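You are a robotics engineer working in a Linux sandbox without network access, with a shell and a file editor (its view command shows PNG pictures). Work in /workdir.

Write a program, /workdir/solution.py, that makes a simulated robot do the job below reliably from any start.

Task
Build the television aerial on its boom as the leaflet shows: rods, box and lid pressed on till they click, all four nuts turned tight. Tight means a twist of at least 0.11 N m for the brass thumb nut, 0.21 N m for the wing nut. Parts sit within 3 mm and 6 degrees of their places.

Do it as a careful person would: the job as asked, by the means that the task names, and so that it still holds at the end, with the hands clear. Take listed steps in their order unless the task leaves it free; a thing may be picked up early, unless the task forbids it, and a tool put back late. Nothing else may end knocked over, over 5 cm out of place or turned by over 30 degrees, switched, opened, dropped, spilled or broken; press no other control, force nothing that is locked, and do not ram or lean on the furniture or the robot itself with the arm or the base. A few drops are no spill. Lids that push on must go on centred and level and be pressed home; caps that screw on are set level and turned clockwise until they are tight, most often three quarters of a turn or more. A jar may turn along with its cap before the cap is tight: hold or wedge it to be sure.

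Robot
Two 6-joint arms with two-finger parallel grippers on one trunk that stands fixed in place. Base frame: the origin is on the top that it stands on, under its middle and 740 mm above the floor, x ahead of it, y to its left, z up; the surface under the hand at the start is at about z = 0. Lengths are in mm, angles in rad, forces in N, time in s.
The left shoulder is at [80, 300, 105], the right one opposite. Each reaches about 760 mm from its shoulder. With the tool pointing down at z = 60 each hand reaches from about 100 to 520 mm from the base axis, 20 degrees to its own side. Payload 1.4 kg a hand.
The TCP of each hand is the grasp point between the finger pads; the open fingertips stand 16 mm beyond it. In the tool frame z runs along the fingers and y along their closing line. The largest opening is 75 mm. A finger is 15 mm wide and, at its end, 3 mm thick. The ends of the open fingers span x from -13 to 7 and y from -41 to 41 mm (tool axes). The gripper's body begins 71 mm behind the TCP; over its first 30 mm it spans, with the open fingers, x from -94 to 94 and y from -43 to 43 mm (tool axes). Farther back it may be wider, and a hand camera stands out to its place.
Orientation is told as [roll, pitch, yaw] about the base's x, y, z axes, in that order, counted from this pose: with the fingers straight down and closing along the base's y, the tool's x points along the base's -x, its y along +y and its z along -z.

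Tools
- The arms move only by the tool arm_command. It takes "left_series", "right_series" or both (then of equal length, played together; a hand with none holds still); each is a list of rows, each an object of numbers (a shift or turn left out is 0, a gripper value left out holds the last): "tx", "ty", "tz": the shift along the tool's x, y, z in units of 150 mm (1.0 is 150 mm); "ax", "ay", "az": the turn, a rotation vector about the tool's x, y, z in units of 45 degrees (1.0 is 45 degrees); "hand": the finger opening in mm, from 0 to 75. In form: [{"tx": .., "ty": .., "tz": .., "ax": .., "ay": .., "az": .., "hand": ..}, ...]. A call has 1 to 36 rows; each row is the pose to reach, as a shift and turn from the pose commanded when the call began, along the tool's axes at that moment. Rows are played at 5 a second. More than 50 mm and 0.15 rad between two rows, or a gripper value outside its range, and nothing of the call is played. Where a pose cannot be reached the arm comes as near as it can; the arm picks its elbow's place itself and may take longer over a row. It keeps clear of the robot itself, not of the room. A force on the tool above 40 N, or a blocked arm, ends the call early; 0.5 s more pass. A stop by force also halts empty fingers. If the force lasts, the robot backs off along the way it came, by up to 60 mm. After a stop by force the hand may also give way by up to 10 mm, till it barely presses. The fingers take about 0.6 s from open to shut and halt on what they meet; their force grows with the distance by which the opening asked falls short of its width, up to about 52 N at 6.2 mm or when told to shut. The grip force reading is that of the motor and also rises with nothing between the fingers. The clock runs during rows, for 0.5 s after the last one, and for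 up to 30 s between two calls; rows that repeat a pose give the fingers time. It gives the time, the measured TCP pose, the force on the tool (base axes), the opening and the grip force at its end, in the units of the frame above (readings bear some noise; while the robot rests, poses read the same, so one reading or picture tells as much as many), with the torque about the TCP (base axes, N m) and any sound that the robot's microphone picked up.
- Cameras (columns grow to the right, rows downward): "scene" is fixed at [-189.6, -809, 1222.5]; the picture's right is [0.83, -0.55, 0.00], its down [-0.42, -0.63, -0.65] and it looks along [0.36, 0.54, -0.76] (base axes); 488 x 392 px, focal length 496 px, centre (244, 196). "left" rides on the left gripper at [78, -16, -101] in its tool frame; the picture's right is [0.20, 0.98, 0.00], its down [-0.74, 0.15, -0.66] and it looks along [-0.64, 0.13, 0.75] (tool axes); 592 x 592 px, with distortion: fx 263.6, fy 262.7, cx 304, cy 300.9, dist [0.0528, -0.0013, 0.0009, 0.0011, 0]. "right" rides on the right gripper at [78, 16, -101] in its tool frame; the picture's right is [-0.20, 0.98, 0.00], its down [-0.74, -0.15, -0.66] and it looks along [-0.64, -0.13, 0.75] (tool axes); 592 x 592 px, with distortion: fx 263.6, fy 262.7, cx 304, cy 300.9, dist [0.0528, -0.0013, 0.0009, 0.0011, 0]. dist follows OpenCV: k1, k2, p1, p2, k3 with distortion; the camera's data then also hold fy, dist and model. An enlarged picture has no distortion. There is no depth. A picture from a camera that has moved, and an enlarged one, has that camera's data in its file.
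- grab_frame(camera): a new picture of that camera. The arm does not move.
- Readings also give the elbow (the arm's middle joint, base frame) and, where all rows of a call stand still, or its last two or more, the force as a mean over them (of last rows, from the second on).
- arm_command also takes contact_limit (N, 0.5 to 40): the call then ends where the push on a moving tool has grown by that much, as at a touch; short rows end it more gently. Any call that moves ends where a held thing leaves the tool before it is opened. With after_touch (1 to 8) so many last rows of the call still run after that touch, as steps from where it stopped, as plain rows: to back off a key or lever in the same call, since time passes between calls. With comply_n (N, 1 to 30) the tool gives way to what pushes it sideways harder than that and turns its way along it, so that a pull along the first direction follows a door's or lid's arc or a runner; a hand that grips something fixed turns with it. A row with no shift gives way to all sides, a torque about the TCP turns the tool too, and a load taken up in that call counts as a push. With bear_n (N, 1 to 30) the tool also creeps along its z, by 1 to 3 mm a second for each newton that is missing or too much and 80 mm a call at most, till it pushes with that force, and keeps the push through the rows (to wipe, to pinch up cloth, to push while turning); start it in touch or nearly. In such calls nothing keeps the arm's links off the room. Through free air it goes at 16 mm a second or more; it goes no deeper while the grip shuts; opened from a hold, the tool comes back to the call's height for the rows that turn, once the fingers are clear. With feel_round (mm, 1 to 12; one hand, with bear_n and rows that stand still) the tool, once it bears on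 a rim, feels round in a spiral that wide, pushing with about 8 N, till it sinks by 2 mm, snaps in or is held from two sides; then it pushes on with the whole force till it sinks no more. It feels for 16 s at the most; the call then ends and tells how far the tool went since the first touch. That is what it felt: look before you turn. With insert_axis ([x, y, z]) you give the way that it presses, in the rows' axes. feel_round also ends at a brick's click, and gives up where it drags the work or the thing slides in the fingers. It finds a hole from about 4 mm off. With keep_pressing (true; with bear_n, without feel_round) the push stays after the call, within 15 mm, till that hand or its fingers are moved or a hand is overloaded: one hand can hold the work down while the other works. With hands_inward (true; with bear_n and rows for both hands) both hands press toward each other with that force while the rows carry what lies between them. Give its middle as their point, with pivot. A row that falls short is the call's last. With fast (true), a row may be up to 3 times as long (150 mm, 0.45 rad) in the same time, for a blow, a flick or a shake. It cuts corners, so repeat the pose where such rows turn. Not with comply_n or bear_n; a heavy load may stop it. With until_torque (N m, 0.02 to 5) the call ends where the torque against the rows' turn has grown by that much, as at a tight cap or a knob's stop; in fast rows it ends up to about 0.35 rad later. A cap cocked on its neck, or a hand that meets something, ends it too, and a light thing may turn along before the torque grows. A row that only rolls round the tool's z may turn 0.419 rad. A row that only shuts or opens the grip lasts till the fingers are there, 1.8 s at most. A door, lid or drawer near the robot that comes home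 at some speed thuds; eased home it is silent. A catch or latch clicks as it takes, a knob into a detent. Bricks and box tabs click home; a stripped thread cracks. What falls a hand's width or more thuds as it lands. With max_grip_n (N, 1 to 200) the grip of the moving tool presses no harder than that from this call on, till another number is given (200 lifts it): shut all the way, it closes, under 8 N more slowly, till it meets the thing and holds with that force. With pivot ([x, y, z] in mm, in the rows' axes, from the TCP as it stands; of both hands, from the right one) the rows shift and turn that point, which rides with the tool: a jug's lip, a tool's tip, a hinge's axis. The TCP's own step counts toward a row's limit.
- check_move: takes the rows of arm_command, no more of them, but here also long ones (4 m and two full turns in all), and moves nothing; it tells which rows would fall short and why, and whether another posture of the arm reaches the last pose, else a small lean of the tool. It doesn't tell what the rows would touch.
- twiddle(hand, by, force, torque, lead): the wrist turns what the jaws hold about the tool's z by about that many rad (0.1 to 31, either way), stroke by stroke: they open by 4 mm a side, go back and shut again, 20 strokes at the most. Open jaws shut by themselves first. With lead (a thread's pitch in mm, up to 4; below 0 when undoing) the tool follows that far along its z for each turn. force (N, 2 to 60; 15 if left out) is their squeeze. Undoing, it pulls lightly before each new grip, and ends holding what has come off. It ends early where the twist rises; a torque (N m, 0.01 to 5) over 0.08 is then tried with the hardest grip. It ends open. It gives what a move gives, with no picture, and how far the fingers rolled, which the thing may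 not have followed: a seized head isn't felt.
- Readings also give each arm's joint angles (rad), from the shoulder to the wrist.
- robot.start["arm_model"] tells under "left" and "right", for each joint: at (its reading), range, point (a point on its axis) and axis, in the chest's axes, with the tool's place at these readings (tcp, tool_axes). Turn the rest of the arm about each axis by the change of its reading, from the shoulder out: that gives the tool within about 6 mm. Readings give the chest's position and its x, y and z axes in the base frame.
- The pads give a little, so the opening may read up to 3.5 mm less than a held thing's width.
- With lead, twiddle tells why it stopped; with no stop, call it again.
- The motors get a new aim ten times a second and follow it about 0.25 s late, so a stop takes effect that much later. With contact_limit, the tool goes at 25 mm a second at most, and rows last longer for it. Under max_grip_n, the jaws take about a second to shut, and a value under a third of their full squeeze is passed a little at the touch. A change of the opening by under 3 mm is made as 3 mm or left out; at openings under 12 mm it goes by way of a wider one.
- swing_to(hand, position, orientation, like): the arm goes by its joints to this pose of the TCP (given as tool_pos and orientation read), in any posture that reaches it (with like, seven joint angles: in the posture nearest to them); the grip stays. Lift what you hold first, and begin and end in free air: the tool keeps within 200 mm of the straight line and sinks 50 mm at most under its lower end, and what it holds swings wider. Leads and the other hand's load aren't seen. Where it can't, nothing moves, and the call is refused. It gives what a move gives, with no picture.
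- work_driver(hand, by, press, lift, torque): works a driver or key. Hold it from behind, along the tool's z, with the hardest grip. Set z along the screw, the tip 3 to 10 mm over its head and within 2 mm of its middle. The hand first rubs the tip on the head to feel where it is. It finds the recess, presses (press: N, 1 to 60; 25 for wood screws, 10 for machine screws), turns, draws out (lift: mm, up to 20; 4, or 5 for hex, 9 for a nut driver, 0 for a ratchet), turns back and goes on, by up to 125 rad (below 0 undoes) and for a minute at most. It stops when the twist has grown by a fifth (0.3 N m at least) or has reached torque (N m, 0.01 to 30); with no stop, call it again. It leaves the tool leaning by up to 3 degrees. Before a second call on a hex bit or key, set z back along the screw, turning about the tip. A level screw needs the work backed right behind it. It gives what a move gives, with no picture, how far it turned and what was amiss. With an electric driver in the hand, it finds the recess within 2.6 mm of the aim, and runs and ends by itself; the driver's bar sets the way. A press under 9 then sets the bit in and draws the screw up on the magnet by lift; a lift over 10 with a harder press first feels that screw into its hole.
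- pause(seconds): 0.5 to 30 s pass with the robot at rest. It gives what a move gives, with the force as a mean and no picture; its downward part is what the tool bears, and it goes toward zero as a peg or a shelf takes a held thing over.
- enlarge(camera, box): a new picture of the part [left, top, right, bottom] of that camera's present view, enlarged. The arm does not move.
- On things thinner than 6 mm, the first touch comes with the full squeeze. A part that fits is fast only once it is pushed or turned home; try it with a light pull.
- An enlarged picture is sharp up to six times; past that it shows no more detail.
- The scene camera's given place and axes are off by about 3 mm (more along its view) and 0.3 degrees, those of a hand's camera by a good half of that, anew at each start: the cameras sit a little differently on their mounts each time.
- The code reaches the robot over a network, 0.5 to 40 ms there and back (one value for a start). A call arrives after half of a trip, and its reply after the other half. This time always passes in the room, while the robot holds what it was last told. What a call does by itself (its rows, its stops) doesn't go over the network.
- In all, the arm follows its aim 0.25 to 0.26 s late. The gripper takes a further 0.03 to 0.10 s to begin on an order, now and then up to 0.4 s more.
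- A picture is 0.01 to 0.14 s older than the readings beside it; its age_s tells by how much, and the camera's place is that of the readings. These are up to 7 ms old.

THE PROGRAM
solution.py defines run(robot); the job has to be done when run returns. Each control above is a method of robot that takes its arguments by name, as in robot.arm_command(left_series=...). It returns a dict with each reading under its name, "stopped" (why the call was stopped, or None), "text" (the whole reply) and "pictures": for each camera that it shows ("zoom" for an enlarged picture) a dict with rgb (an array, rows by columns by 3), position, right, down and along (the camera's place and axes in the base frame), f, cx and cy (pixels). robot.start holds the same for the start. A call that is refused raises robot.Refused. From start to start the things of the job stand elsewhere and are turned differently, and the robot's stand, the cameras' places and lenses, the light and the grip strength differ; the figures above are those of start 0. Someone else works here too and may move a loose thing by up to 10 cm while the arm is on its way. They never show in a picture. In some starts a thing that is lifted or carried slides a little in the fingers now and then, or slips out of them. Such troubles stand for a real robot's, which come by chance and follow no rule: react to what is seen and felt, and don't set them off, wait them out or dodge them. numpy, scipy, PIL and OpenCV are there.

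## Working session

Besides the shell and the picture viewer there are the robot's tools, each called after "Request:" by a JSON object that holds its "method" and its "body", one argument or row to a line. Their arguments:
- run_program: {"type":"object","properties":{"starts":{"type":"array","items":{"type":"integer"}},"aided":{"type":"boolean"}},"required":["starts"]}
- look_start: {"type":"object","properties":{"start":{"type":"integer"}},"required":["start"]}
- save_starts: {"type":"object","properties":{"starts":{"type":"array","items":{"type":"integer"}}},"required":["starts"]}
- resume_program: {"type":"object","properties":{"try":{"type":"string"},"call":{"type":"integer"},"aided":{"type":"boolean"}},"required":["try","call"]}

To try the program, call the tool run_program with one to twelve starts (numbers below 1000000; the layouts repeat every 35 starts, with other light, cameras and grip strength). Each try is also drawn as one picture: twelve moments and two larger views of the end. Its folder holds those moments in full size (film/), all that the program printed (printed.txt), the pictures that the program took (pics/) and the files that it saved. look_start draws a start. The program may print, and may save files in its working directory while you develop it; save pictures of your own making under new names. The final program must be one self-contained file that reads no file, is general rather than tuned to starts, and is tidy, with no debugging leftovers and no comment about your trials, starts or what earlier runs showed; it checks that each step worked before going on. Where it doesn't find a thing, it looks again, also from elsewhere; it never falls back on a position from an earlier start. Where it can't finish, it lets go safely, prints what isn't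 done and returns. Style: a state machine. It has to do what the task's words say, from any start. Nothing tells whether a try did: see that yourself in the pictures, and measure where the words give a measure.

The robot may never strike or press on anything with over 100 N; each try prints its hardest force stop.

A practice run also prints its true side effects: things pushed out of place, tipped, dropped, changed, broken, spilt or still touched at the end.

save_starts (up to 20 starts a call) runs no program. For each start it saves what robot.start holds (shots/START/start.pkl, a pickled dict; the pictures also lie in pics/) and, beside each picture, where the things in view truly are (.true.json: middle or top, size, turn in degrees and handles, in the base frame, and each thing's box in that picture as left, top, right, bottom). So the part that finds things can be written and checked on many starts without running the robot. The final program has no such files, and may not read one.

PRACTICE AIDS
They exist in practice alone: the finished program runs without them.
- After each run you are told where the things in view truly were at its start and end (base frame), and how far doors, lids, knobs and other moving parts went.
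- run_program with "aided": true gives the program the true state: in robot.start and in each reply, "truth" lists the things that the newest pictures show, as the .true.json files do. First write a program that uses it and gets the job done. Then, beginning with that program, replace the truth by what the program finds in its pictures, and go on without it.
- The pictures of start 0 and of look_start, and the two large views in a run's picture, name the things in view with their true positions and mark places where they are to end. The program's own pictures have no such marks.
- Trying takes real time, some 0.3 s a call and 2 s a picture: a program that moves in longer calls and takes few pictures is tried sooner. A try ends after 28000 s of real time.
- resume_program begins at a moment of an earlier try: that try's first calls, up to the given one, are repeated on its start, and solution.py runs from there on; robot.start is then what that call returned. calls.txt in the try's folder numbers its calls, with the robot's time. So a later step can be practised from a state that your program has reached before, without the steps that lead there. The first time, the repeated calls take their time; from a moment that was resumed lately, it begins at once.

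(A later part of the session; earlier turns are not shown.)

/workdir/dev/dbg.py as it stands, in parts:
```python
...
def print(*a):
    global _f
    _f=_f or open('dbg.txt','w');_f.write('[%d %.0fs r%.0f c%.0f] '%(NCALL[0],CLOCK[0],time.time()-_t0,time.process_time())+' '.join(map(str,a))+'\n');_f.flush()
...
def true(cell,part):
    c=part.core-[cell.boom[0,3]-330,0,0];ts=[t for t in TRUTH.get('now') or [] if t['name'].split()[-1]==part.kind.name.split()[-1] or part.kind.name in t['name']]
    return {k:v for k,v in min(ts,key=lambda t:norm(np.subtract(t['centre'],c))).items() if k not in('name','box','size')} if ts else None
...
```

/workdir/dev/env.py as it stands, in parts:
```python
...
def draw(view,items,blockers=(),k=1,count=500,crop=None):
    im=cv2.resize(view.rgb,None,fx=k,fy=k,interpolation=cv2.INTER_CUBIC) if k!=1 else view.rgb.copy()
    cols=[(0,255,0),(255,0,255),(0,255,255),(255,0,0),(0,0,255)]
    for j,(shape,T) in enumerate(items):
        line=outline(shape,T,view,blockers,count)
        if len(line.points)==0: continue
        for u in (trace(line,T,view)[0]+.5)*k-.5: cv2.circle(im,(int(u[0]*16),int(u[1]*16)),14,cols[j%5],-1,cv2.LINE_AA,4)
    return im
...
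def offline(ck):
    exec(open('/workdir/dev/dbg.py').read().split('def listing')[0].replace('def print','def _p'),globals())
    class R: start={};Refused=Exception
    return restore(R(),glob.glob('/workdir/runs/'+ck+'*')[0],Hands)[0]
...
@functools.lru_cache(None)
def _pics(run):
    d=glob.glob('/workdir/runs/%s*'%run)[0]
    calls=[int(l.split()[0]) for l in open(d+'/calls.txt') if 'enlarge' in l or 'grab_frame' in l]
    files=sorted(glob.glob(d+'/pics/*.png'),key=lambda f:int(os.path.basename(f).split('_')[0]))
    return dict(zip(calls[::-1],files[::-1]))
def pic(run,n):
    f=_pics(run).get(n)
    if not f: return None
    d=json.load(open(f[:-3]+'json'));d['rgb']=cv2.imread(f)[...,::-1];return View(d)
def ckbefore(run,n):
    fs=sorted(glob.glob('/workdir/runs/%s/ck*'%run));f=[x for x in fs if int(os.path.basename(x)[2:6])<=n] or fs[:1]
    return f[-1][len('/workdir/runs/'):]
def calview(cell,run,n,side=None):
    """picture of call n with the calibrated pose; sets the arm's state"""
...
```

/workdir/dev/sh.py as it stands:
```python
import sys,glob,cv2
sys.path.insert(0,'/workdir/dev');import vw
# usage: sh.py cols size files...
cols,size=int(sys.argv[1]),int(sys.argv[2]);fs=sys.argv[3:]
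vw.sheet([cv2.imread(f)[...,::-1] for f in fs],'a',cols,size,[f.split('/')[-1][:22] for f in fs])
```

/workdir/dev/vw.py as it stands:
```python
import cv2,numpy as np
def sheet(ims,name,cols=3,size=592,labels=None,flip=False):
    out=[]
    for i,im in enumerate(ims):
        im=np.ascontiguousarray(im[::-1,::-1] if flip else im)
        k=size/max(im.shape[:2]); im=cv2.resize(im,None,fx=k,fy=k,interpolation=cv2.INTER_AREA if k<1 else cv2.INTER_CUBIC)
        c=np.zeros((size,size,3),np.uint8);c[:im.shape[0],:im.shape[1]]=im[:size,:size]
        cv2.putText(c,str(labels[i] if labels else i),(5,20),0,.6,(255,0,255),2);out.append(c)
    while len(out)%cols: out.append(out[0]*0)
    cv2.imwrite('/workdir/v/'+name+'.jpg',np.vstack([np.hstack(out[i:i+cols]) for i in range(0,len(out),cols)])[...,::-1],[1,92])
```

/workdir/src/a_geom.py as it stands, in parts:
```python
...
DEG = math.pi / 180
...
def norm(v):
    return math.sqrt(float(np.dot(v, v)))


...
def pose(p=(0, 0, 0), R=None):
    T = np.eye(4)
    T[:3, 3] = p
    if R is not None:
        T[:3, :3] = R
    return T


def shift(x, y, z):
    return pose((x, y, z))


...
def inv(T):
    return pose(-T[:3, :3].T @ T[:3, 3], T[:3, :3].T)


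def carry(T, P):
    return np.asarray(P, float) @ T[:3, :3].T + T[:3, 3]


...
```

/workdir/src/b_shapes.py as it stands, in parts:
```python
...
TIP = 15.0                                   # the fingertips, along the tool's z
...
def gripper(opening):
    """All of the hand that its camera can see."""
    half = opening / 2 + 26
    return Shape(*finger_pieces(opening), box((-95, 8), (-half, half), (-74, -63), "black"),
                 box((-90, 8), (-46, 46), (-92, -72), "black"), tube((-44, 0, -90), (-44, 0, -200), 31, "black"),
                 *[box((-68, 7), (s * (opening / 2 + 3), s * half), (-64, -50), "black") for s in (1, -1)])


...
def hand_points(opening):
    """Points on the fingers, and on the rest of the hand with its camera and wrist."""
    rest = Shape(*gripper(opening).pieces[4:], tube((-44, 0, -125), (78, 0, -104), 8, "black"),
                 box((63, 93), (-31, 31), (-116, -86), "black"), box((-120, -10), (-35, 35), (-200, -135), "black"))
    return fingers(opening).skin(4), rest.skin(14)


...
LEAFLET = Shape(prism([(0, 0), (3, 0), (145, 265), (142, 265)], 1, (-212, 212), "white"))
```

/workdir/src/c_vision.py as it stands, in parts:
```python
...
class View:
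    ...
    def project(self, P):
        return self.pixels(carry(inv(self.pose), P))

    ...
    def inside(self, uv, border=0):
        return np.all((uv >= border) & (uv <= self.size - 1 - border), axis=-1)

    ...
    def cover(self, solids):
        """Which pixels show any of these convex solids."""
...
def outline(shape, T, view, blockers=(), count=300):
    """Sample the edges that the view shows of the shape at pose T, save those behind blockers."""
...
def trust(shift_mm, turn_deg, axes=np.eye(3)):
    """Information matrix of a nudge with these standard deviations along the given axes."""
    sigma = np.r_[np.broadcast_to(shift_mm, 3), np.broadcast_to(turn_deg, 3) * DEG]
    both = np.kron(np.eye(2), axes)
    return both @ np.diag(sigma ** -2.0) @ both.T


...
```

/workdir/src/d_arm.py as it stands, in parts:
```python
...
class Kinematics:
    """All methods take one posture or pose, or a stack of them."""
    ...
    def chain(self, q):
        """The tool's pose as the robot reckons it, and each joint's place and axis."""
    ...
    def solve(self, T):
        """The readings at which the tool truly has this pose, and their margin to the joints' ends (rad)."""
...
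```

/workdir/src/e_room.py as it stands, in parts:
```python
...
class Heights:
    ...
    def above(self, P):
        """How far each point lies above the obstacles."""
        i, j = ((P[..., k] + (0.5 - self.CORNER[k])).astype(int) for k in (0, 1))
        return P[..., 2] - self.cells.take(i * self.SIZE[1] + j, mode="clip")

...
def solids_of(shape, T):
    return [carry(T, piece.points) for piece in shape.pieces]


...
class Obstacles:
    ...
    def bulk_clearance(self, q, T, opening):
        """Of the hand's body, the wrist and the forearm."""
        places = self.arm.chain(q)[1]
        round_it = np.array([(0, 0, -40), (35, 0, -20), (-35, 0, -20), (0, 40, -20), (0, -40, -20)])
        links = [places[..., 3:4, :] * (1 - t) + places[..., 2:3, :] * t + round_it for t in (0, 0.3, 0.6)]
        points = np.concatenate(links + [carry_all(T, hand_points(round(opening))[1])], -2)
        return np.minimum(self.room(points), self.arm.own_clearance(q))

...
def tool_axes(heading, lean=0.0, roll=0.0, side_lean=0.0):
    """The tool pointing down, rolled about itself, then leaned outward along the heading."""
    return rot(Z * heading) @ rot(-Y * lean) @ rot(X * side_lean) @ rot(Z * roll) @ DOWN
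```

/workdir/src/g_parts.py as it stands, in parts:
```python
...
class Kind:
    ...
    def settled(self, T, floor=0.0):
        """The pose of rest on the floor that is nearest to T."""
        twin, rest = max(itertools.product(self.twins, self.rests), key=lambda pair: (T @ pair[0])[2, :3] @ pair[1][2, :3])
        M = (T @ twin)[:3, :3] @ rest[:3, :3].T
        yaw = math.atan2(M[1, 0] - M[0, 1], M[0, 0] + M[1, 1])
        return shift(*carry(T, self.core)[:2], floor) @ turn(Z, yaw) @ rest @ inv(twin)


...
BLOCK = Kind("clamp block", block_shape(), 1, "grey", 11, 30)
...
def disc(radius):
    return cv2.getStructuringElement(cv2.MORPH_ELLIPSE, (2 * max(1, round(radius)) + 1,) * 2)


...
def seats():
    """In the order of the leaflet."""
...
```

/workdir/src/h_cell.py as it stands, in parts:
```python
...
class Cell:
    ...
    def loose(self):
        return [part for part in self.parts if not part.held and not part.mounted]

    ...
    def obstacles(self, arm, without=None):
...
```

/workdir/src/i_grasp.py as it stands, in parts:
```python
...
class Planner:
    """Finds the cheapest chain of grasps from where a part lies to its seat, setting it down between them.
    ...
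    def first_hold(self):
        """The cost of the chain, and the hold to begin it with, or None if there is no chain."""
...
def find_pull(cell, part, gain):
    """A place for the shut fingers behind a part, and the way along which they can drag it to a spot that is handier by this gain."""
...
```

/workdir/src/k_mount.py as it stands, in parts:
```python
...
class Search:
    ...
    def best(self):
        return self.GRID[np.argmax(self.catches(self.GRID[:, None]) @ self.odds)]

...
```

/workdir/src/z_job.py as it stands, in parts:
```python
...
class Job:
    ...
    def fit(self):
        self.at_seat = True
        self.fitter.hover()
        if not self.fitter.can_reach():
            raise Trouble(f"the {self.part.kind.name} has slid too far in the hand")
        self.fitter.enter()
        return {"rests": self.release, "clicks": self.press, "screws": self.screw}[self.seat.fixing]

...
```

View /workdir/v/a.jpg

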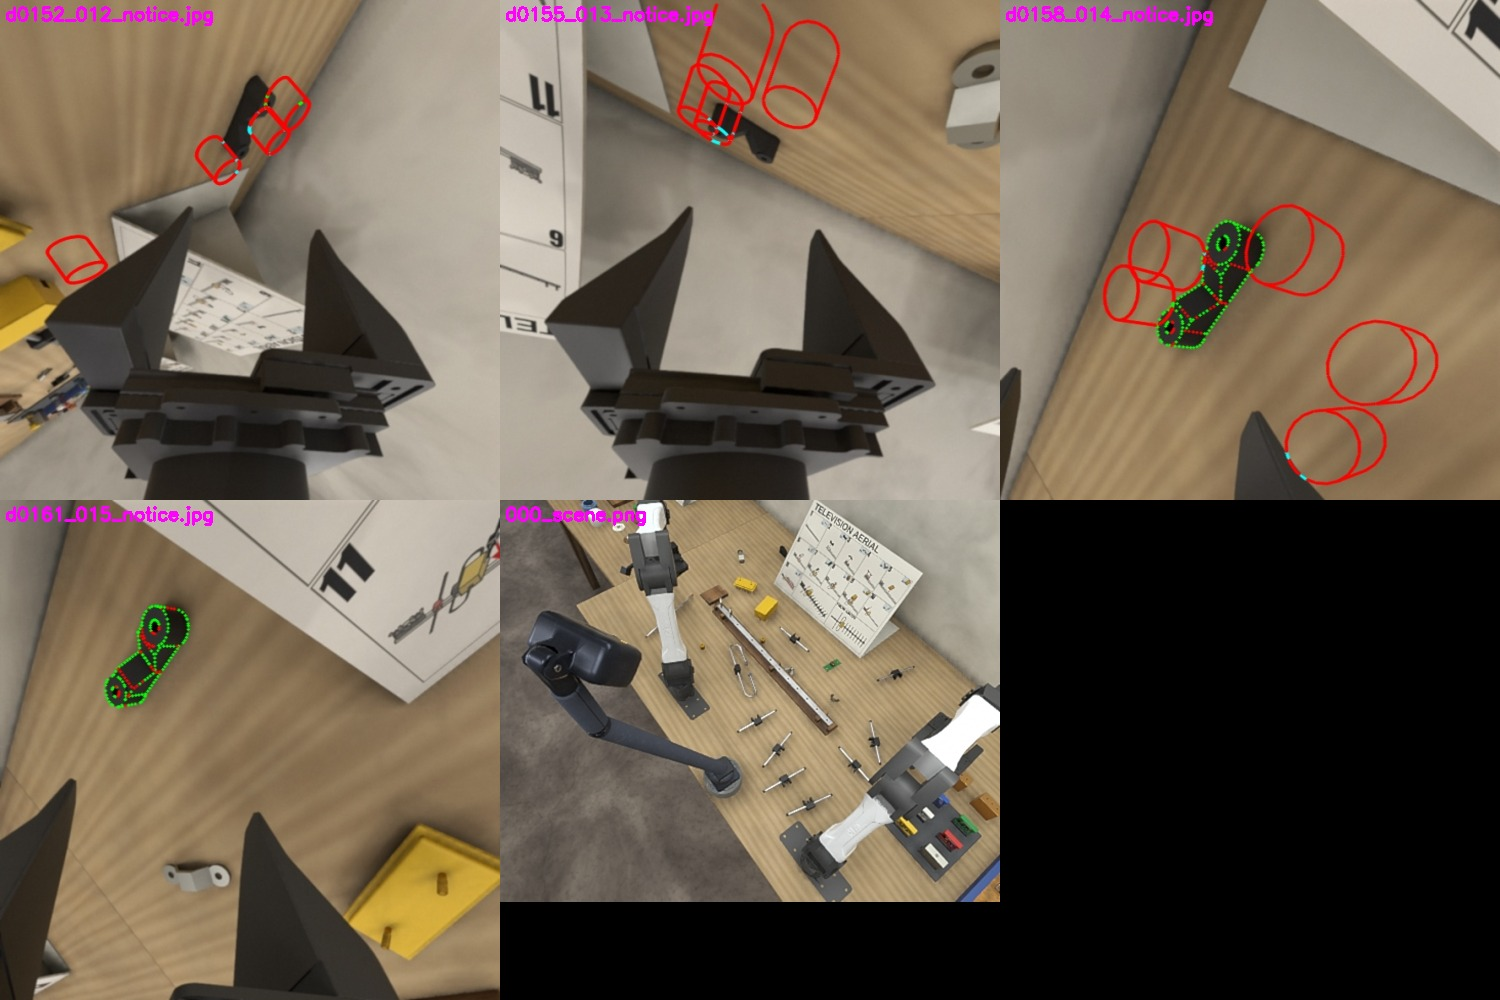

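```bash
cd /workdir/dev && export OMP_NUM_THREADS=1 OPENBLAS_NUM_THREADS=1; cat > t82.py <<'E'
from env import *
cell=offline('037_start9/ck0148_choose')
for a in cell.arms: a.errors[6:9]=0
p=[p for p in cell.loose() if p.kind is BLOCK][0];p.pose=p.kind.settled(p.pose)
print(p.core,math.degrees(math.atan2(p.pose[1,0],p.pose[0,0])),cell.boom[:3,3],cell.leaflet[:3,3],cell.arms[0].errors[:6]/DEG)
S=seats()[0]
t=time.time();print(Planner(cell,p,S).first_hold(),time.time()-t)
t=time.time();h,way=find_pull(cell,p,0.2);print(h and (h.tool[:3,3],h.tool[:3,2],h.cost),way,time.time()-t)
arm=cell.arms[0];around=cell.obstacles(arm,p)
# all reachable tool poses with the tip at the block
heading=math.atan2(*(p.core-arm.base)[1::-1])
for lean in (0.6,0.7,0.8,0.9,1.0,1.1,1.2):
  row=[]
  for roll in np.linspace(-1.5,1.5,7):
    R=tool_axes(heading,lean,roll);T=pose(p.core-R@(0,0,TIP-4),R)
    q,m=arm.solve(T);row.append('%5.2f/%4.0f'%(m,around.bulk_clearance(q,T,30)))
  print(lean,*row)
E
python t82.py; grep -n "def hand_points" -A22 ../src/b_shapes.py; grep -n "def gripper" -B14 -A14 ../src/b_shapes.py | head -70
```

```text
[689.82 570.24  11.  ] -4.421663155507961 [331.69 218.63   0.  ] [564.63 277.02   0.  ] [ 0.23  0.2  -0.03 -0.81  0.77 -0.74]
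(inf, None) 0.8024120330810547
None None 7.999162435531616
0.6 -0.33/-197 -0.57/-198 -0.73/-176 -0.80/ -20 -0.74/ -87 -0.57/-128 -0.34/-175
0.7 -0.06/-208 -0.27/-208 -0.42/-186 -0.48/ -83 -0.43/ -90 -0.28/-135 -0.07/-160
0.8  0.18/-192 -0.00/-206 -0.14/-198 -0.19/ -91 -0.14/ -99 -0.01/-126  0.18/-147
0.9  0.40/-194  0.24/-195  0.12/-200  0.08/ -85  0.12/ -99  0.23/-135  0.39/-134
1.0  0.58/-191  0.45/-197  0.35/-183  0.31/-119  0.35/-105  0.44/-125  0.57/-140
1.1  0.61/-198  0.62/-202  0.55/-187  0.52/-126  0.54/-116  0.62/-135  0.59/-140
1.2  0.60/-206  0.76/-189  0.71/-173  0.69/-134  0.70/-147  0.76/-144  0.58/-150
44:def hand_points(opening):
45-    """Points on the fingers, and on the rest of the hand with its camera and wrist."""
46-    rest = Shape(*gripper(opening).pieces[4:], tube((-44, 0, -125), (78, 0, -104), 8, "black"),
47-                 box((63, 93), (-31, 31), (-116, -86), "black"), box((-120, -10), (-35, 35), (-200, -135), "black"))
48-    return fingers(opening).skin(4), rest.skin(14)
49-
50-
51-# ---------------------------------------------------------------------------
52-# The boom and the parts.  The boom's frame lies on the table under its middle, with y toward the
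53-# clamp studs; each part's frame has the same axes once the part is in its place.
54-# ---------------------------------------------------------------------------
55-
56-BOOM_TOP, STUD_TOP = 31.0, 75.0
57-STUDS = (262.0, 210.0)
58-REFLECTOR_HOLE, BOX_HOLE = 170.0, 91.0
59-ROD_HOLES = tuple(39.0 - 43.0 * k for k in range(8))
60-TERMINALS = (22.0, -22.0)
61-GLEAM = 1.5                                  # radius of the part of a bright tube that stands out against the wood
62-
63-
64-def boom_items(slender=0.5):
65-    """The boom in its cradle; the long edges, which tell nothing along the boom, count for less."""
66-    items = [weighted(slender, box((-7.5, 7.5), (-278.2, 278.2), (16, BOOM_TOP), "metal")),
21-    return pieces
22-
23-
24-@functools.lru_cache(200)
25-def fingers(opening):
26-    """The two fingers, with only the edges that stand out against what lies behind them."""
27-    shape = Shape(*finger_pieces(opening))
28-    za, zb = shape.edges[:, 2], shape.edges[:, 5]
29-    keep = (np.abs(za - zb) > 0.01) | (za > 0)
30-    shape.edges, shape.tones = shape.edges[keep], shape.tones[keep]
31-    return shape
32-
33-
34-@functools.lru_cache(200)
35:def gripper(opening):
36-    """All of the hand that its camera can see."""
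37-    half = opening / 2 + 26
38-    return Shape(*finger_pieces(opening), box((-95, 8), (-half, half), (-74, -63), "black"),
39-                 box((-90, 8), (-46, 46), (-92, -72), "black"), tube((-44, 0, -90), (-44, 0, -200), 31, "black"),
40-                 *[box((-68, 7), (s * (opening / 2 + 3), s * half), (-64, -50), "black") for s in (1, -1)])
41-
42-
43-@functools.lru_cache(200)
44-def hand_points(opening):
45-    """Points on the fingers, and on the rest of the hand with its camera and wrist."""
46-    rest = Shape(*gripper(opening).pieces[4:], tube((-44, 0, -125), (78, 0, -104), 8, "black"),
47-                 box((63, 93), (-31, 31), (-116, -86), "black"), box((-120, -10), (-35, 35), (-200, -135), "black"))
48-    return fingers(opening).skin(4), rest.skin(14)
49-
```

```bash
cd /workdir/dev && export OMP_NUM_THREADS=1 OPENBLAS_NUM_THREADS=1; cat >> t82.py <<'E'
for lean,roll in ((0.9,0),(0.9,0.5),(0.9,1.0),(1.0,1.5),(0.9,-1.5)):
    R=tool_axes(heading,lean,roll);T=pose(p.core-R@(0,0,TIP-4),R)
    P=carry(T,hand_points(30)[1]);a=around.tight.above(P);print(lean,roll,P[np.argmin(a)],a.min(),(a<0).sum(),'ymin',P[:,1].min(),around.arm.chain(arm.solve(T)[0])[1][3:].round())
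import json
for s in range(20):
    f=glob.glob(f'/workdir/shots/{s}/pics/*scene*.true.json')[0]
    d=json.load(open(f));d=d if isinstance(d,list) else d.get('things',d)
    print(s,[(t['name'][:14],t.get('centre') or t.get('top'),t.get('size'),t.get('yaw')) for t in d if t['name'] not in NAMES][:3])
E
sed -i 's/^t=time.time();h,way.*//' t82.py; python t82.py | tail -34 | cut -c1-250; sed -n '/^LEAFLET/,+6p' ../src/b_shapes.py
```

```text
 [586. 532. 164.]
 [586. 532. 164.]]
0.9 0.5 [612.39 478.03  31.56] -99.43646660715046 39 ymin 448.6761899053406 [[522. 525. 205.]
 [575. 550. 160.]
 [575. 550. 160.]]
0.9 1.0 [643.65 447.05  52.37] -134.6309804329391 57 ymin 437.7818243100767 [[508. 534. 193.]
 [560. 561. 148.]
 [560. 561. 148.]]
1.0 1.5 [664.34 455.98  83.89] -140.10608773625074 58 ymin 436.8759656406928 [[481. 528. 156.]
 [536. 558. 117.]
 [536. 558. 117.]]
0.9 -1.5 [685.15 495.81  66.75] -194.24932391812322 167 ymin 386.3143684986683 [[526. 463. 177.]
 [581. 482. 131.]
 [581. 482. 131.]]
0 []
1 [('aerial boom', [330.0, -80.0, 46.0], [555.0, 15.0, 59.0], -90.0)]
2 [('blue plug-in m', [407.0, -522.0, 32.0], [46.0, 12.0, 49.0], -90.0)]
3 []
4 []
5 [('yellow plug-in', [287.0, -772.0, 32.0], [46.0, 12.0, 49.0], -90.0), ('white plug-in ', [347.0, -772.0, 32.0], [46.0, 12.0, 49.0], -90.0), ('blue plug-in m', [407.0, -772.0, 32.0], [46.0, 12.0, 49.0], -90.0)]
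6 []
7 []
8 []
9 []
10 []
11 []
12 []
13 []
14 []
15 []
16 []
17 []
18 []
19 []
LEAFLET = Shape(prism([(0, 0), (3, 0), (145, 265), (142, 265)], 1, (-212, 212), "white"))
```

```bash
cd /workdir && grep -h "leaflet" runs/03[57]_start*/dbg.txt | cut -c1-140 | sed 's/^\[[^]]*\]//' | paste - <(for d in runs/03[57]_start*; do grep -q leaflet $d/dbg.txt && echo $d $(grep -h "\] boom" $d/dbg.txt | tail -1 | sed 's/^\[[^]]*\]//'); done) | cut -c1-170; grep -n "def scan_table" -A24 src/f_calib.py; grep -n "def find_boom" -A22 src/f_calib.py;  grep -n "def scene_view" -A8 src/*.py
```

```text
 boom [324. -78.   0.] leaflet [585.77 -90.3    0.  ]	runs/035_start1 boom [327.2 -78.26 0. ]
 boom [311.5 220.    0. ] leaflet [555.52 227.49   0.  ]	runs/035_start14 boom [330.56 219.22 0. ]
 boom [ 329. -184.    0.] leaflet [ 580.53 -192.24    0.  ]	runs/035_start16 boom [ 320.84 -177.59 0. ]
 boom [325.5 -40.    0. ] leaflet [574.85 -42.95   0.  ]	runs/035_start17 boom [322.12 -28.57 0. ]
 boom [336.5 -76.    0. ] leaflet [566.35 -84.18   0.  ]	runs/035_start19 boom [325.24 -73.01 0. ]
 boom [335.5  52.    0. ] leaflet [573.66  98.65   0.  ]	runs/035_start2 boom [324.85 71.37 0. ]
 boom [325. 320.   0.] leaflet [571.45 317.2    0.  ]	runs/035_start3 boom [324.1 322.19 0. ]
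 boom [ 315.5 -182.     0. ] leaflet [ 572.66 -184.58    0.  ]	runs/035_start4 boom [ 318.01 -179.19 0. ]
 boom [ 325.5 -178.     0. ] leaflet [ 580.39 -182.66    0.  ]	runs/035_start5 boom [ 329.62 -177.02 0. ]
 boom [320.5  22.    0. ] leaflet [579.57  18.88   0.  ]	runs/035_start7 boom [334.28 22.06 0. ]
 boom [ 339.5 -178.     0. ] leaflet [ 584.16 -164.05    0.  ]	runs/035_start8 boom [ 333.31 -177.41 0. ]
 boom [325.5 220.    0. ] leaflet [564.63 277.02   0.  ]	runs/035_start9 boom [331.4 218.91 0. ]
 boom [325.5  32.    0. ] leaflet [576.28  21.71   0.  ]	runs/037_start0 boom [340.63 20.39 0. ]
 boom [332. -80.   0.] leaflet [586.55 -91.66   0.  ]	runs/037_start10 boom [325.98 -81.5 0. ]
 boom [321.5 -84.    0. ] leaflet [582.33 -89.13   0.  ]	runs/037_start11 boom [324. -73.48 0. ]
 boom [325.5  30.    0. ] leaflet [569.1   -5.03   0.  ]	runs/037_start12 boom [320.88 23.32 0. ]
 boom [332. -82.   0.] leaflet [593.58 -91.19   0.  ]	runs/037_start13 boom [327.91 -76.25 0. ]
 boom [316.  18.   0.] leaflet [563.84 -24.08   0.  ]	runs/037_start15 boom [331.91 17.6 0. ]
 boom [325.5 -40.    0. ] leaflet [574.84 -42.94   0.  ]	runs/037_start17 boom [321.83 -28.78 0. ]
 boom [336.5 -76.    0. ] leaflet [566.34 -84.18   0.  ]	runs/037_start19 boom [326.26 -73.64 0. ]
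 boom [325. 320.   0.] leaflet [571.45 317.2    0.  ]	runs/037_start3 boom [324.02 322.3 0. ]
 boom [330. -82.   0.] leaflet [585.51 -89.05   0.  ]	runs/037_start6 boom [329.92 -79.03 0. ]
 boom [320.5  22.    0. ] leaflet [579.57  18.88   0.  ]	runs/037_start7 boom [334.07 21.78 0. ]
 boom [325.5 220.    0. ] leaflet [564.63 277.02   0.  ]	runs/037_start9 boom [331.69 218.63 0. ]
8:def scan_table(shape, view, xs, ys, step):
9-    """Where on the table, between these bounds, an upright and unturned shape matches the view best."""
10-    found = [(0.0, shift(xs[0], ys[0], 0))]
11-    for middle in range(int(ys[0]) + 25, int(ys[1]), 50):
12-        line = outline(shape, shift(np.mean(xs), middle, 0), view, count=400)
13-        poses = [shift(x, y, 0) for x in np.arange(*xs, step) for y in np.arange(middle - 25, middle + 25, step)]
14-        if len(line.points) > 100:
15-            scores = match(line, poses, view, step)
16-            found.append((scores.max(), poses[np.argmax(scores)]))
17-    start = max(found, key=lambda item: item[0])[1]
18-    result = fit(shape, start, [view], trust((10, 10, 2), (0.2, 0.2, 1.5)), spreads=step * np.geomspace(1.2, 0.3, 6))
19-    return level(result.pose), result.score
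20-
21-
22-def scene_view(robot, points=None):
23-    """A picture of the scene camera; enlarged round these points, if any are given."""
24-    if points is None:
25-        return View(robot.grab_frame(camera="scene")["pictures"]["scene"])
26-    lens = View(robot.start["pictures"]["scene"])
27-    uv = np.clip(lens.project(points), 0, lens.size)
28-    size = lens.size * max(np.max(np.ptp(uv, axis=0) / lens.size), 1 / 6)
29-    corner = np.clip((uv.min(0) + uv.max(0) - size) / 2, 0, lens.size - size)
30-    return View(robot.enlarge(camera="scene", box=[int(v) for v in (*corner, *(corner + size))])["pictures"]["zoom"])
31-
32-
51:def find_boom(robot):
52-    """The boom's rough pose from the scene camera, and the share of its length that shows there."""
53-    views = [View(robot.start["pictures"]["scene"]), scene_view(robot)]
54-    x, y, _ = boom_stripe(views, np.arange(150, 520, 2.0), np.arange(-900, 900, 4.0))
55-    views[1] = scene_view(robot, slab((x - 60, x + 60), (y - 450, y + 450), 0))
56-    x, y, share = boom_stripe(views, x + np.arange(-20, 20, 1.5), y + np.arange(-550, 550, 2.0))
57-    return shift(x, y, 0), share
58-
59-
60-def level(T):
61-    """The pose on the table that is nearest to T."""
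62-    return pose((*T[:2, 3], 0), rot(Z * math.atan2(T[1, 0], T[0, 0])))
63-
64-
65-def mount_camera(arm):
66-    """Find where the camera sits on the hand, from the way that it sees the open fingers."""
67-    arm.grip(75)
68-    shape = fingers(round(arm.opening, 1))
69-    view = arm.look(carry(arm.pose, shape.points[shape.points[:, 2] > -20]), 1.25)
70-    view.pose = CAMERA[arm.side]
71-    found = max((fit(shape, start, [view], trust(2, 0.17), spreads=(3, 2, 1.5, 1, 0.6, 0.3, 0.2), expected=np.eye(4))
72-                 for start in [np.eye(4)] + slide(shape, [np.eye(4)], view, 7)), key=lambda f: f.score)
73-    if found.score > 0.6:
src/f_calib.py:22:def scene_view(robot, points=None):
src/f_calib.py-23-    """A picture of the scene camera; enlarged round these points, if any are given."""
src/f_calib.py-24-    if points is None:
src/f_calib.py-25-        return View(robot.grab_frame(camera="scene")["pictures"]["scene"])
src/f_calib.py-26-    lens = View(robot.start["pictures"]["scene"])
src/f_calib.py-27-    uv = np.clip(lens.project(points), 0, lens.size)
src/f_calib.py-28-    size = lens.size * max(np.max(np.ptp(uv, axis=0) / lens.size), 1 / 6)
src/f_calib.py-29-    corner = np.clip((uv.min(0) + uv.max(0) - size) / 2, 0, lens.size - size)
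src/f_calib.py-30-    return View(robot.enlarge(camera="scene", box=[int(v) for v in (*corner, *(corner + size))])["pictures"]["zoom"])
```

```bash
cd /workdir/dev && export OMP_NUM_THREADS=1 OPENBLAS_NUM_THREADS=1; cat > t83.py <<'E'
from env import *
ims=[]
Kinematics.foot_shift=property(lambda s:s.errors[6:9])
for s in sys.argv[1:]:
    run='037_start'+s
    cell=offline(ckbefore(run,0));n1=int(os.path.basename(ckbefore(run,0))[2:6])
    L=cell.boom@shift(255,0,0);res=[]
    for n,f in sorted(_pics(run).items()):
        if n>n1 or n<8 or 'zoom' in f or 'scene' in f: continue
        v,arm=calview(cell,run,n)
        line=outline(LEAFLET,L,v,[(gripper(75),arm.pose)],300)
        corners=carry(L,[(0,-212,0),(0,212,0)])
        if len(line.points)<60 or not v.inside(v.project(corners),10).any(): continue
        r=fit(LEAFLET,L,[v],trust((15,15,1),(.2,.2,1)),[(gripper(75),arm.pose)],np.geomspace(12,1,8))
        res.append((round(r.score,2),(inv(cell.boom)@r.pose)[:2,3].round().tolist()))
        if r.score>.3 and len(ims)<6 and len(res)%3==1: ims.append(draw(v,[(LEAFLET,r.pose)]))
    print(s,sorted(res)[::-1][:4])
for i,im in enumerate(ims): cv2.imwrite('/workdir/v/l%d.jpg'%i,im[...,::-1])
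E
sed -i 's/_pics(run)/env._pics(run)/; s/^from env import \*/from env import *\nimport env/' t83.py; python t83.py 9 12 15 0 3 13 10 17 | cut -c1-200; cd ..; python dev/sh.py 3 450 v/l[0-5].jpg
```

```text
9 [(0.78, [241.0, -12.0]), (0.76, [244.0, -32.0]), (0.69, [249.0, -23.0]), (0.64, [242.0, -21.0])]
12 [(0.97, [239.0, -32.0]), (0.96, [236.0, -36.0]), (0.76, [251.0, -21.0]), (0.73, [242.0, 16.0])]
15 [(0.83, [250.0, 20.0]), (0.78, [245.0, 9.0]), (0.73, [241.0, -0.0]), (0.71, [251.0, 26.0])]
0 [(0.98, [243.0, -11.0]), (0.98, [242.0, -11.0]), (0.97, [243.0, -14.0]), (0.94, [251.0, -16.0])]
3 [(0.99, [243.0, -9.0]), (0.98, [242.0, -11.0]), (0.98, [241.0, -0.0]), (0.98, [241.0, -2.0])]
13 [(0.99, [257.0, -0.0]), (0.97, [259.0, -13.0]), (0.96, [258.0, -9.0]), (0.96, [252.0, 0.0])]
10 [(0.98, [255.0, -8.0]), (0.98, [246.0, -14.0]), (0.97, [261.0, -13.0]), (0.97, [253.0, -13.0])]
17 [(0.98, [243.0, -2.0]), (0.97, [246.0, 1.0]), (0.97, [246.0, -5.0]), (0.97, [245.0, -4.0])]
```

View /workdir/v/a.jpg

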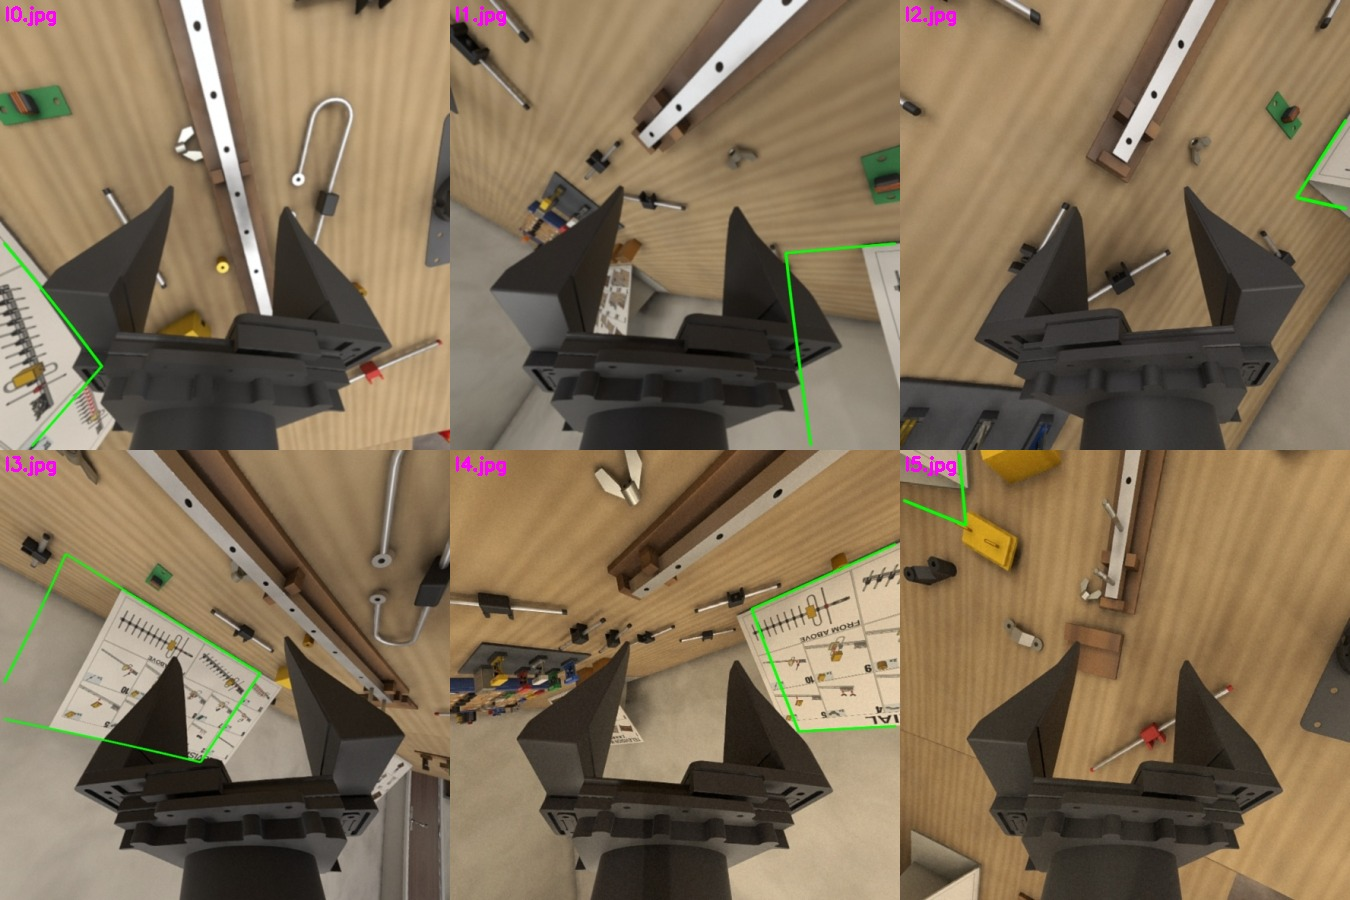

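```bash
cd /workdir/dev && export OMP_NUM_THREADS=1 OPENBLAS_NUM_THREADS=1; cat > t82.py <<'E'
from env import *
Kinematics.foot_shift=property(lambda s:s.errors[6:9])
cell=offline('037_start9/ck0148_choose')
p=[p for p in cell.loose() if p.kind is BLOCK][0];p.pose=p.kind.settled(p.pose)
arm=cell.arms[0];around=cell.obstacles(arm,p);print(arm.limits)
heading=math.atan2(*(p.core-arm.base)[1::-1])
for dy in (0,26):
 for swing in (0,-.2,-.4,-.6):
  for lean in (0.8,0.9,1.0,1.1):
    row=[]
    for roll in np.linspace(-2,2,9):
      R=tool_axes(heading+swing,lean,roll);T=pose(p.core+(0,dy,0)-R@(0,0,TIP-4),R)
      q,m=arm.solve(T);row.append('%5.2f/%4.0f'%(m,around.bulk_clearance(q,T,0)))
    print(dy,swing,lean,*row)
E
python t82.py
```

```text
[[-2.58 -1.54  0.03 -1.54  0.03 -2.06]
 [ 3.02  2.06  3.05  1.54  3.11  2.06]]
0 0 0.8  0.12/-193  0.19/-204  0.00/-197 -0.13/-172 -0.18/ -91 -0.13/ -99 -0.00/-126  0.18/-147  0.10/-153
0 0 0.9  0.12/-198  0.40/-197  0.24/-200  0.13/-173  0.08/ -85  0.12/ -99  0.24/-135  0.40/-134  0.10/-147
0 0 1.0  0.11/-186  0.58/-192  0.45/-187  0.35/-169  0.32/-119  0.35/-105  0.45/-125  0.58/-140  0.09/-134
0 0 1.1  0.11/-189  0.61/-185  0.63/-191  0.55/-153  0.52/-126  0.55/-116  0.62/-135  0.59/-140  0.08/-141
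0 -0.2 0.8 -0.06/-155  0.27/-169  0.07/-179 -0.11/-153 -0.22/  12 -0.23/ -62 -0.15/ -88  0.01/-109  0.21/-134
0 -0.2 0.9 -0.04/-160  0.46/-170  0.30/-163  0.14/-148  0.04/  -2  0.02/ -72  0.09/ -84  0.23/ -97  0.26/-119
0 -0.2 1.0 -0.03/-165  0.47/-161  0.51/-168  0.37/-132  0.28/ -15  0.25/ -73  0.30/ -88  0.41/-103  0.23/ -97
0 -0.2 1.1 -0.02/-157  0.49/-165  0.68/-153  0.56/-135  0.48/ -28  0.45/ -84  0.48/ -98  0.56/ -91  0.21/ -85
0 -0.4 0.8 -0.24/-137  0.25/-119  0.05/-141 -0.17/-116 -0.33/  12 -0.40/   0 -0.37/ -51 -0.24/ -76 -0.04/ -97
0 -0.4 0.9 -0.22/-123  0.30/-122  0.27/-126  0.08/-100 -0.08/  -2 -0.15/  -4 -0.14/ -42 -0.03/ -63  0.14/ -81
0 -0.4 1.0 -0.18/-128  0.33/-111  0.47/-131  0.30/ -86  0.15/ -15  0.07/ -18  0.07/ -51  0.15/ -65  0.30/ -67
0 -0.4 1.1 -0.15/-133  0.36/-104  0.64/-135  0.49/ -90  0.35/ -28  0.26/ -31  0.25/ -61  0.30/ -54  0.34/ -60
0 -0.6 0.8 -0.45/ -65  0.07/-101 -0.06/-102 -0.30/ -95 -0.52/  12 -0.65/   9 -0.68/ -14 -0.58/ -35 -0.39/ -48
0 -0.6 0.9 -0.41/ -67  0.11/ -85  0.15/ -88 -0.07/ -80 -0.28/  -2 -0.42/  -4 -0.45/ -23 -0.38/ -41 -0.21/ -35
0 -0.6 1.0 -0.36/ -60  0.15/ -71  0.34/ -77  0.14/ -64 -0.06/ -15 -0.20/ -18 -0.25/ -13 -0.20/ -28 -0.06/ -22
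0 -0.6 1.1 -0.31/ -64  0.21/ -75  0.51/ -63  0.32/ -50  0.13/ -28 -0.01/ -31 -0.08/ -23 -0.05/ -17  0.07/ -23
26 0 0.8  0.09/-173  0.09/-194 -0.10/-196 -0.25/ -85 -0.31/  12 -0.27/ -81 -0.14/-126  0.04/-147  0.13/-160
26 0 0.9  0.09/-179  0.31/-197  0.14/-181  0.01/ -53 -0.04/  -2 -0.01/ -93  0.10/-135  0.26/-134  0.12/-147
26 0 1.0  0.09/-186  0.49/-183  0.35/-185  0.25/-128  0.20/ -15  0.22/-105  0.31/-125  0.44/-140  0.11/-134
26 0 1.1  0.08/-180  0.59/-179  0.53/-172  0.45/-127  0.41/ -28  0.42/-116  0.49/-135  0.59/-140  0.10/-141
26 -0.2 0.8 -0.09/-136  0.15/-157 -0.05/-159 -0.24/ -16 -0.36/  12 -0.38/   0 -0.31/ -88 -0.15/-109  0.06/-114
26 -0.2 0.9 -0.07/-142  0.37/-160  0.19/-144  0.02/ -16 -0.09/  -2 -0.12/  -4 -0.06/ -79  0.07/ -97  0.25/-109
26 -0.2 1.0 -0.06/-130  0.45/-146  0.39/-148  0.25/ -18  0.14/ -15  0.11/ -18  0.15/ -88  0.26/-103  0.26/ -97
26 -0.2 1.1 -0.04/-138  0.47/-141  0.57/-134  0.44/ -31  0.35/ -28  0.31/ -31  0.33/ -98  0.41/ -91  0.23/ -97
26 -0.4 0.8 -0.28/ -96  0.12/   0 -0.09/ -92 -0.31/   9 -0.49/  12 -0.57/   9 -0.55/   0 -0.42/   0 -0.22/ -63
26 -0.4 0.9 -0.25/ -83  0.27/   0  0.14/ -98 -0.06/  -4 -0.23/  -2 -0.32/  -4 -0.31/   0 -0.21/   0 -0.03/ -51
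26 -0.4 1.0 -0.21/ -89  0.30/   0  0.34/ -85  0.16/ -18  0.00/ -15 -0.09/ -18 -0.10/  -1 -0.02/   0  0.13/ -59
26 -0.4 1.1 -0.17/ -78  0.34/   0  0.51/ -92  0.35/ -31  0.20/ -28  0.10/ -31  0.08/ -13  0.13/   0  0.25/ -48
26 -0.6 0.8 -0.48/  12 -0.01/  35 -0.22/  24 -0.46/   7 -0.69/  12 -0.84/   9 -0.87/  24 -0.78/  35 -0.59/  12
26 -0.6 0.9 -0.44/   0  0.07/  26 -0.00/  12 -0.23/  -4 -0.45/  -2 -0.60/  -4 -0.65/  12 -0.58/  26 -0.41/   0
26 -0.6 1.0 -0.40/ -11  0.12/  17  0.19/  -1 -0.02/ -18 -0.23/ -15 -0.38/ -18 -0.44/  -1 -0.40/  17 -0.25/ -11
26 -0.6 1.1 -0.34/ -22  0.18/   7  0.36/ -13  0.17/ -31 -0.03/ -28 -0.19/ -31 -0.26/ -13 -0.24/   7 -0.12/ -22
```

```bash
cd /workdir/dev && export OMP_NUM_THREADS=1 OPENBLAS_NUM_THREADS=1; cat > t84.py <<'E'
from env import *
import env
Kinematics.foot_shift=property(lambda s:s.errors[6:9])
xs,ys,res=(-330,520),(-950,900),1.25
out=[]
for run in sys.argv[1:]:
    cell=offline(ckbefore(run,0));n1=int(os.path.basename(ckbefore(run,0))[2:6])
    x,y=np.meshgrid(np.arange(*xs,res)[::-1],np.arange(*ys,res)[::-1],indexing='ij')
    P=carry(cell.boom,np.stack([x,y,x*0],-1));best=np.zeros(x.shape);img=np.zeros(x.shape+(3,),np.uint8)
    for n,f in sorted(env._pics(run).items()):
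        if n>n1 or n<8 or 'scene' in f: continue
        try:
            if 'zoom' in f:
                v=pic(run,n)
                if v.pose[2,3]>900: continue
                side=min(cell.arms,key=lambda a:(a.solve(v.pose@inv(a.mount))[1]<-0.05)*1e4+norm(v.pose[:3,3]-a.base)).side
                cell.active=None;v,arm=calview(cell,run,n,side)
            else: v,arm=calview(cell,run,n)
        except Exception as e: print(e);continue
        C=carry(inv(v.pose),P);uv=v.project(P.reshape(-1,3)).reshape(x.shape+(2,)).astype(np.float32)
        hid=cv2.dilate(v.cover(solids_of(gripper(75),arm.pose)),disc(12))
        ok=(C[...,2]>60)&(np.abs(C[...,:2]).max(-1)<1.2*C[...,2])&(cv2.remap(1-hid,uv,None,cv2.INTER_NEAREST)>0)
        d=np.linalg.norm(C,axis=-1);w=ok*(v.pose[2,3]/d)**2*(1.3 if 'zoom' in f else 1)
        m=w>best;img[m]=cv2.remap(v.rgb,uv,None,cv2.INTER_LINEAR)[m];best[m]=w[m]
    for X_ in range(-300,501,100):
        r=int((xs[1]-X_)/res);cv2.line(img,(0,r),(2000,r),(0,255,255),1);cv2.putText(img,str(X_),(2,r-2),0,.45,(255,0,255),1)
    for Y_ in range(-900,901,100):
        c=int((ys[1]-Y_)/res);cv2.line(img,(c,0),(c,2000),(0,255,255),1);cv2.putText(img,str(Y_),(c+2,12),0,.45,(255,0,255),1)
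    out.append(img)
cv2.imwrite('/workdir/v/a.jpg',np.vstack(out)[...,::-1])
E
python t84.py 037_start11 037_start9
```

```text
(no output)
```

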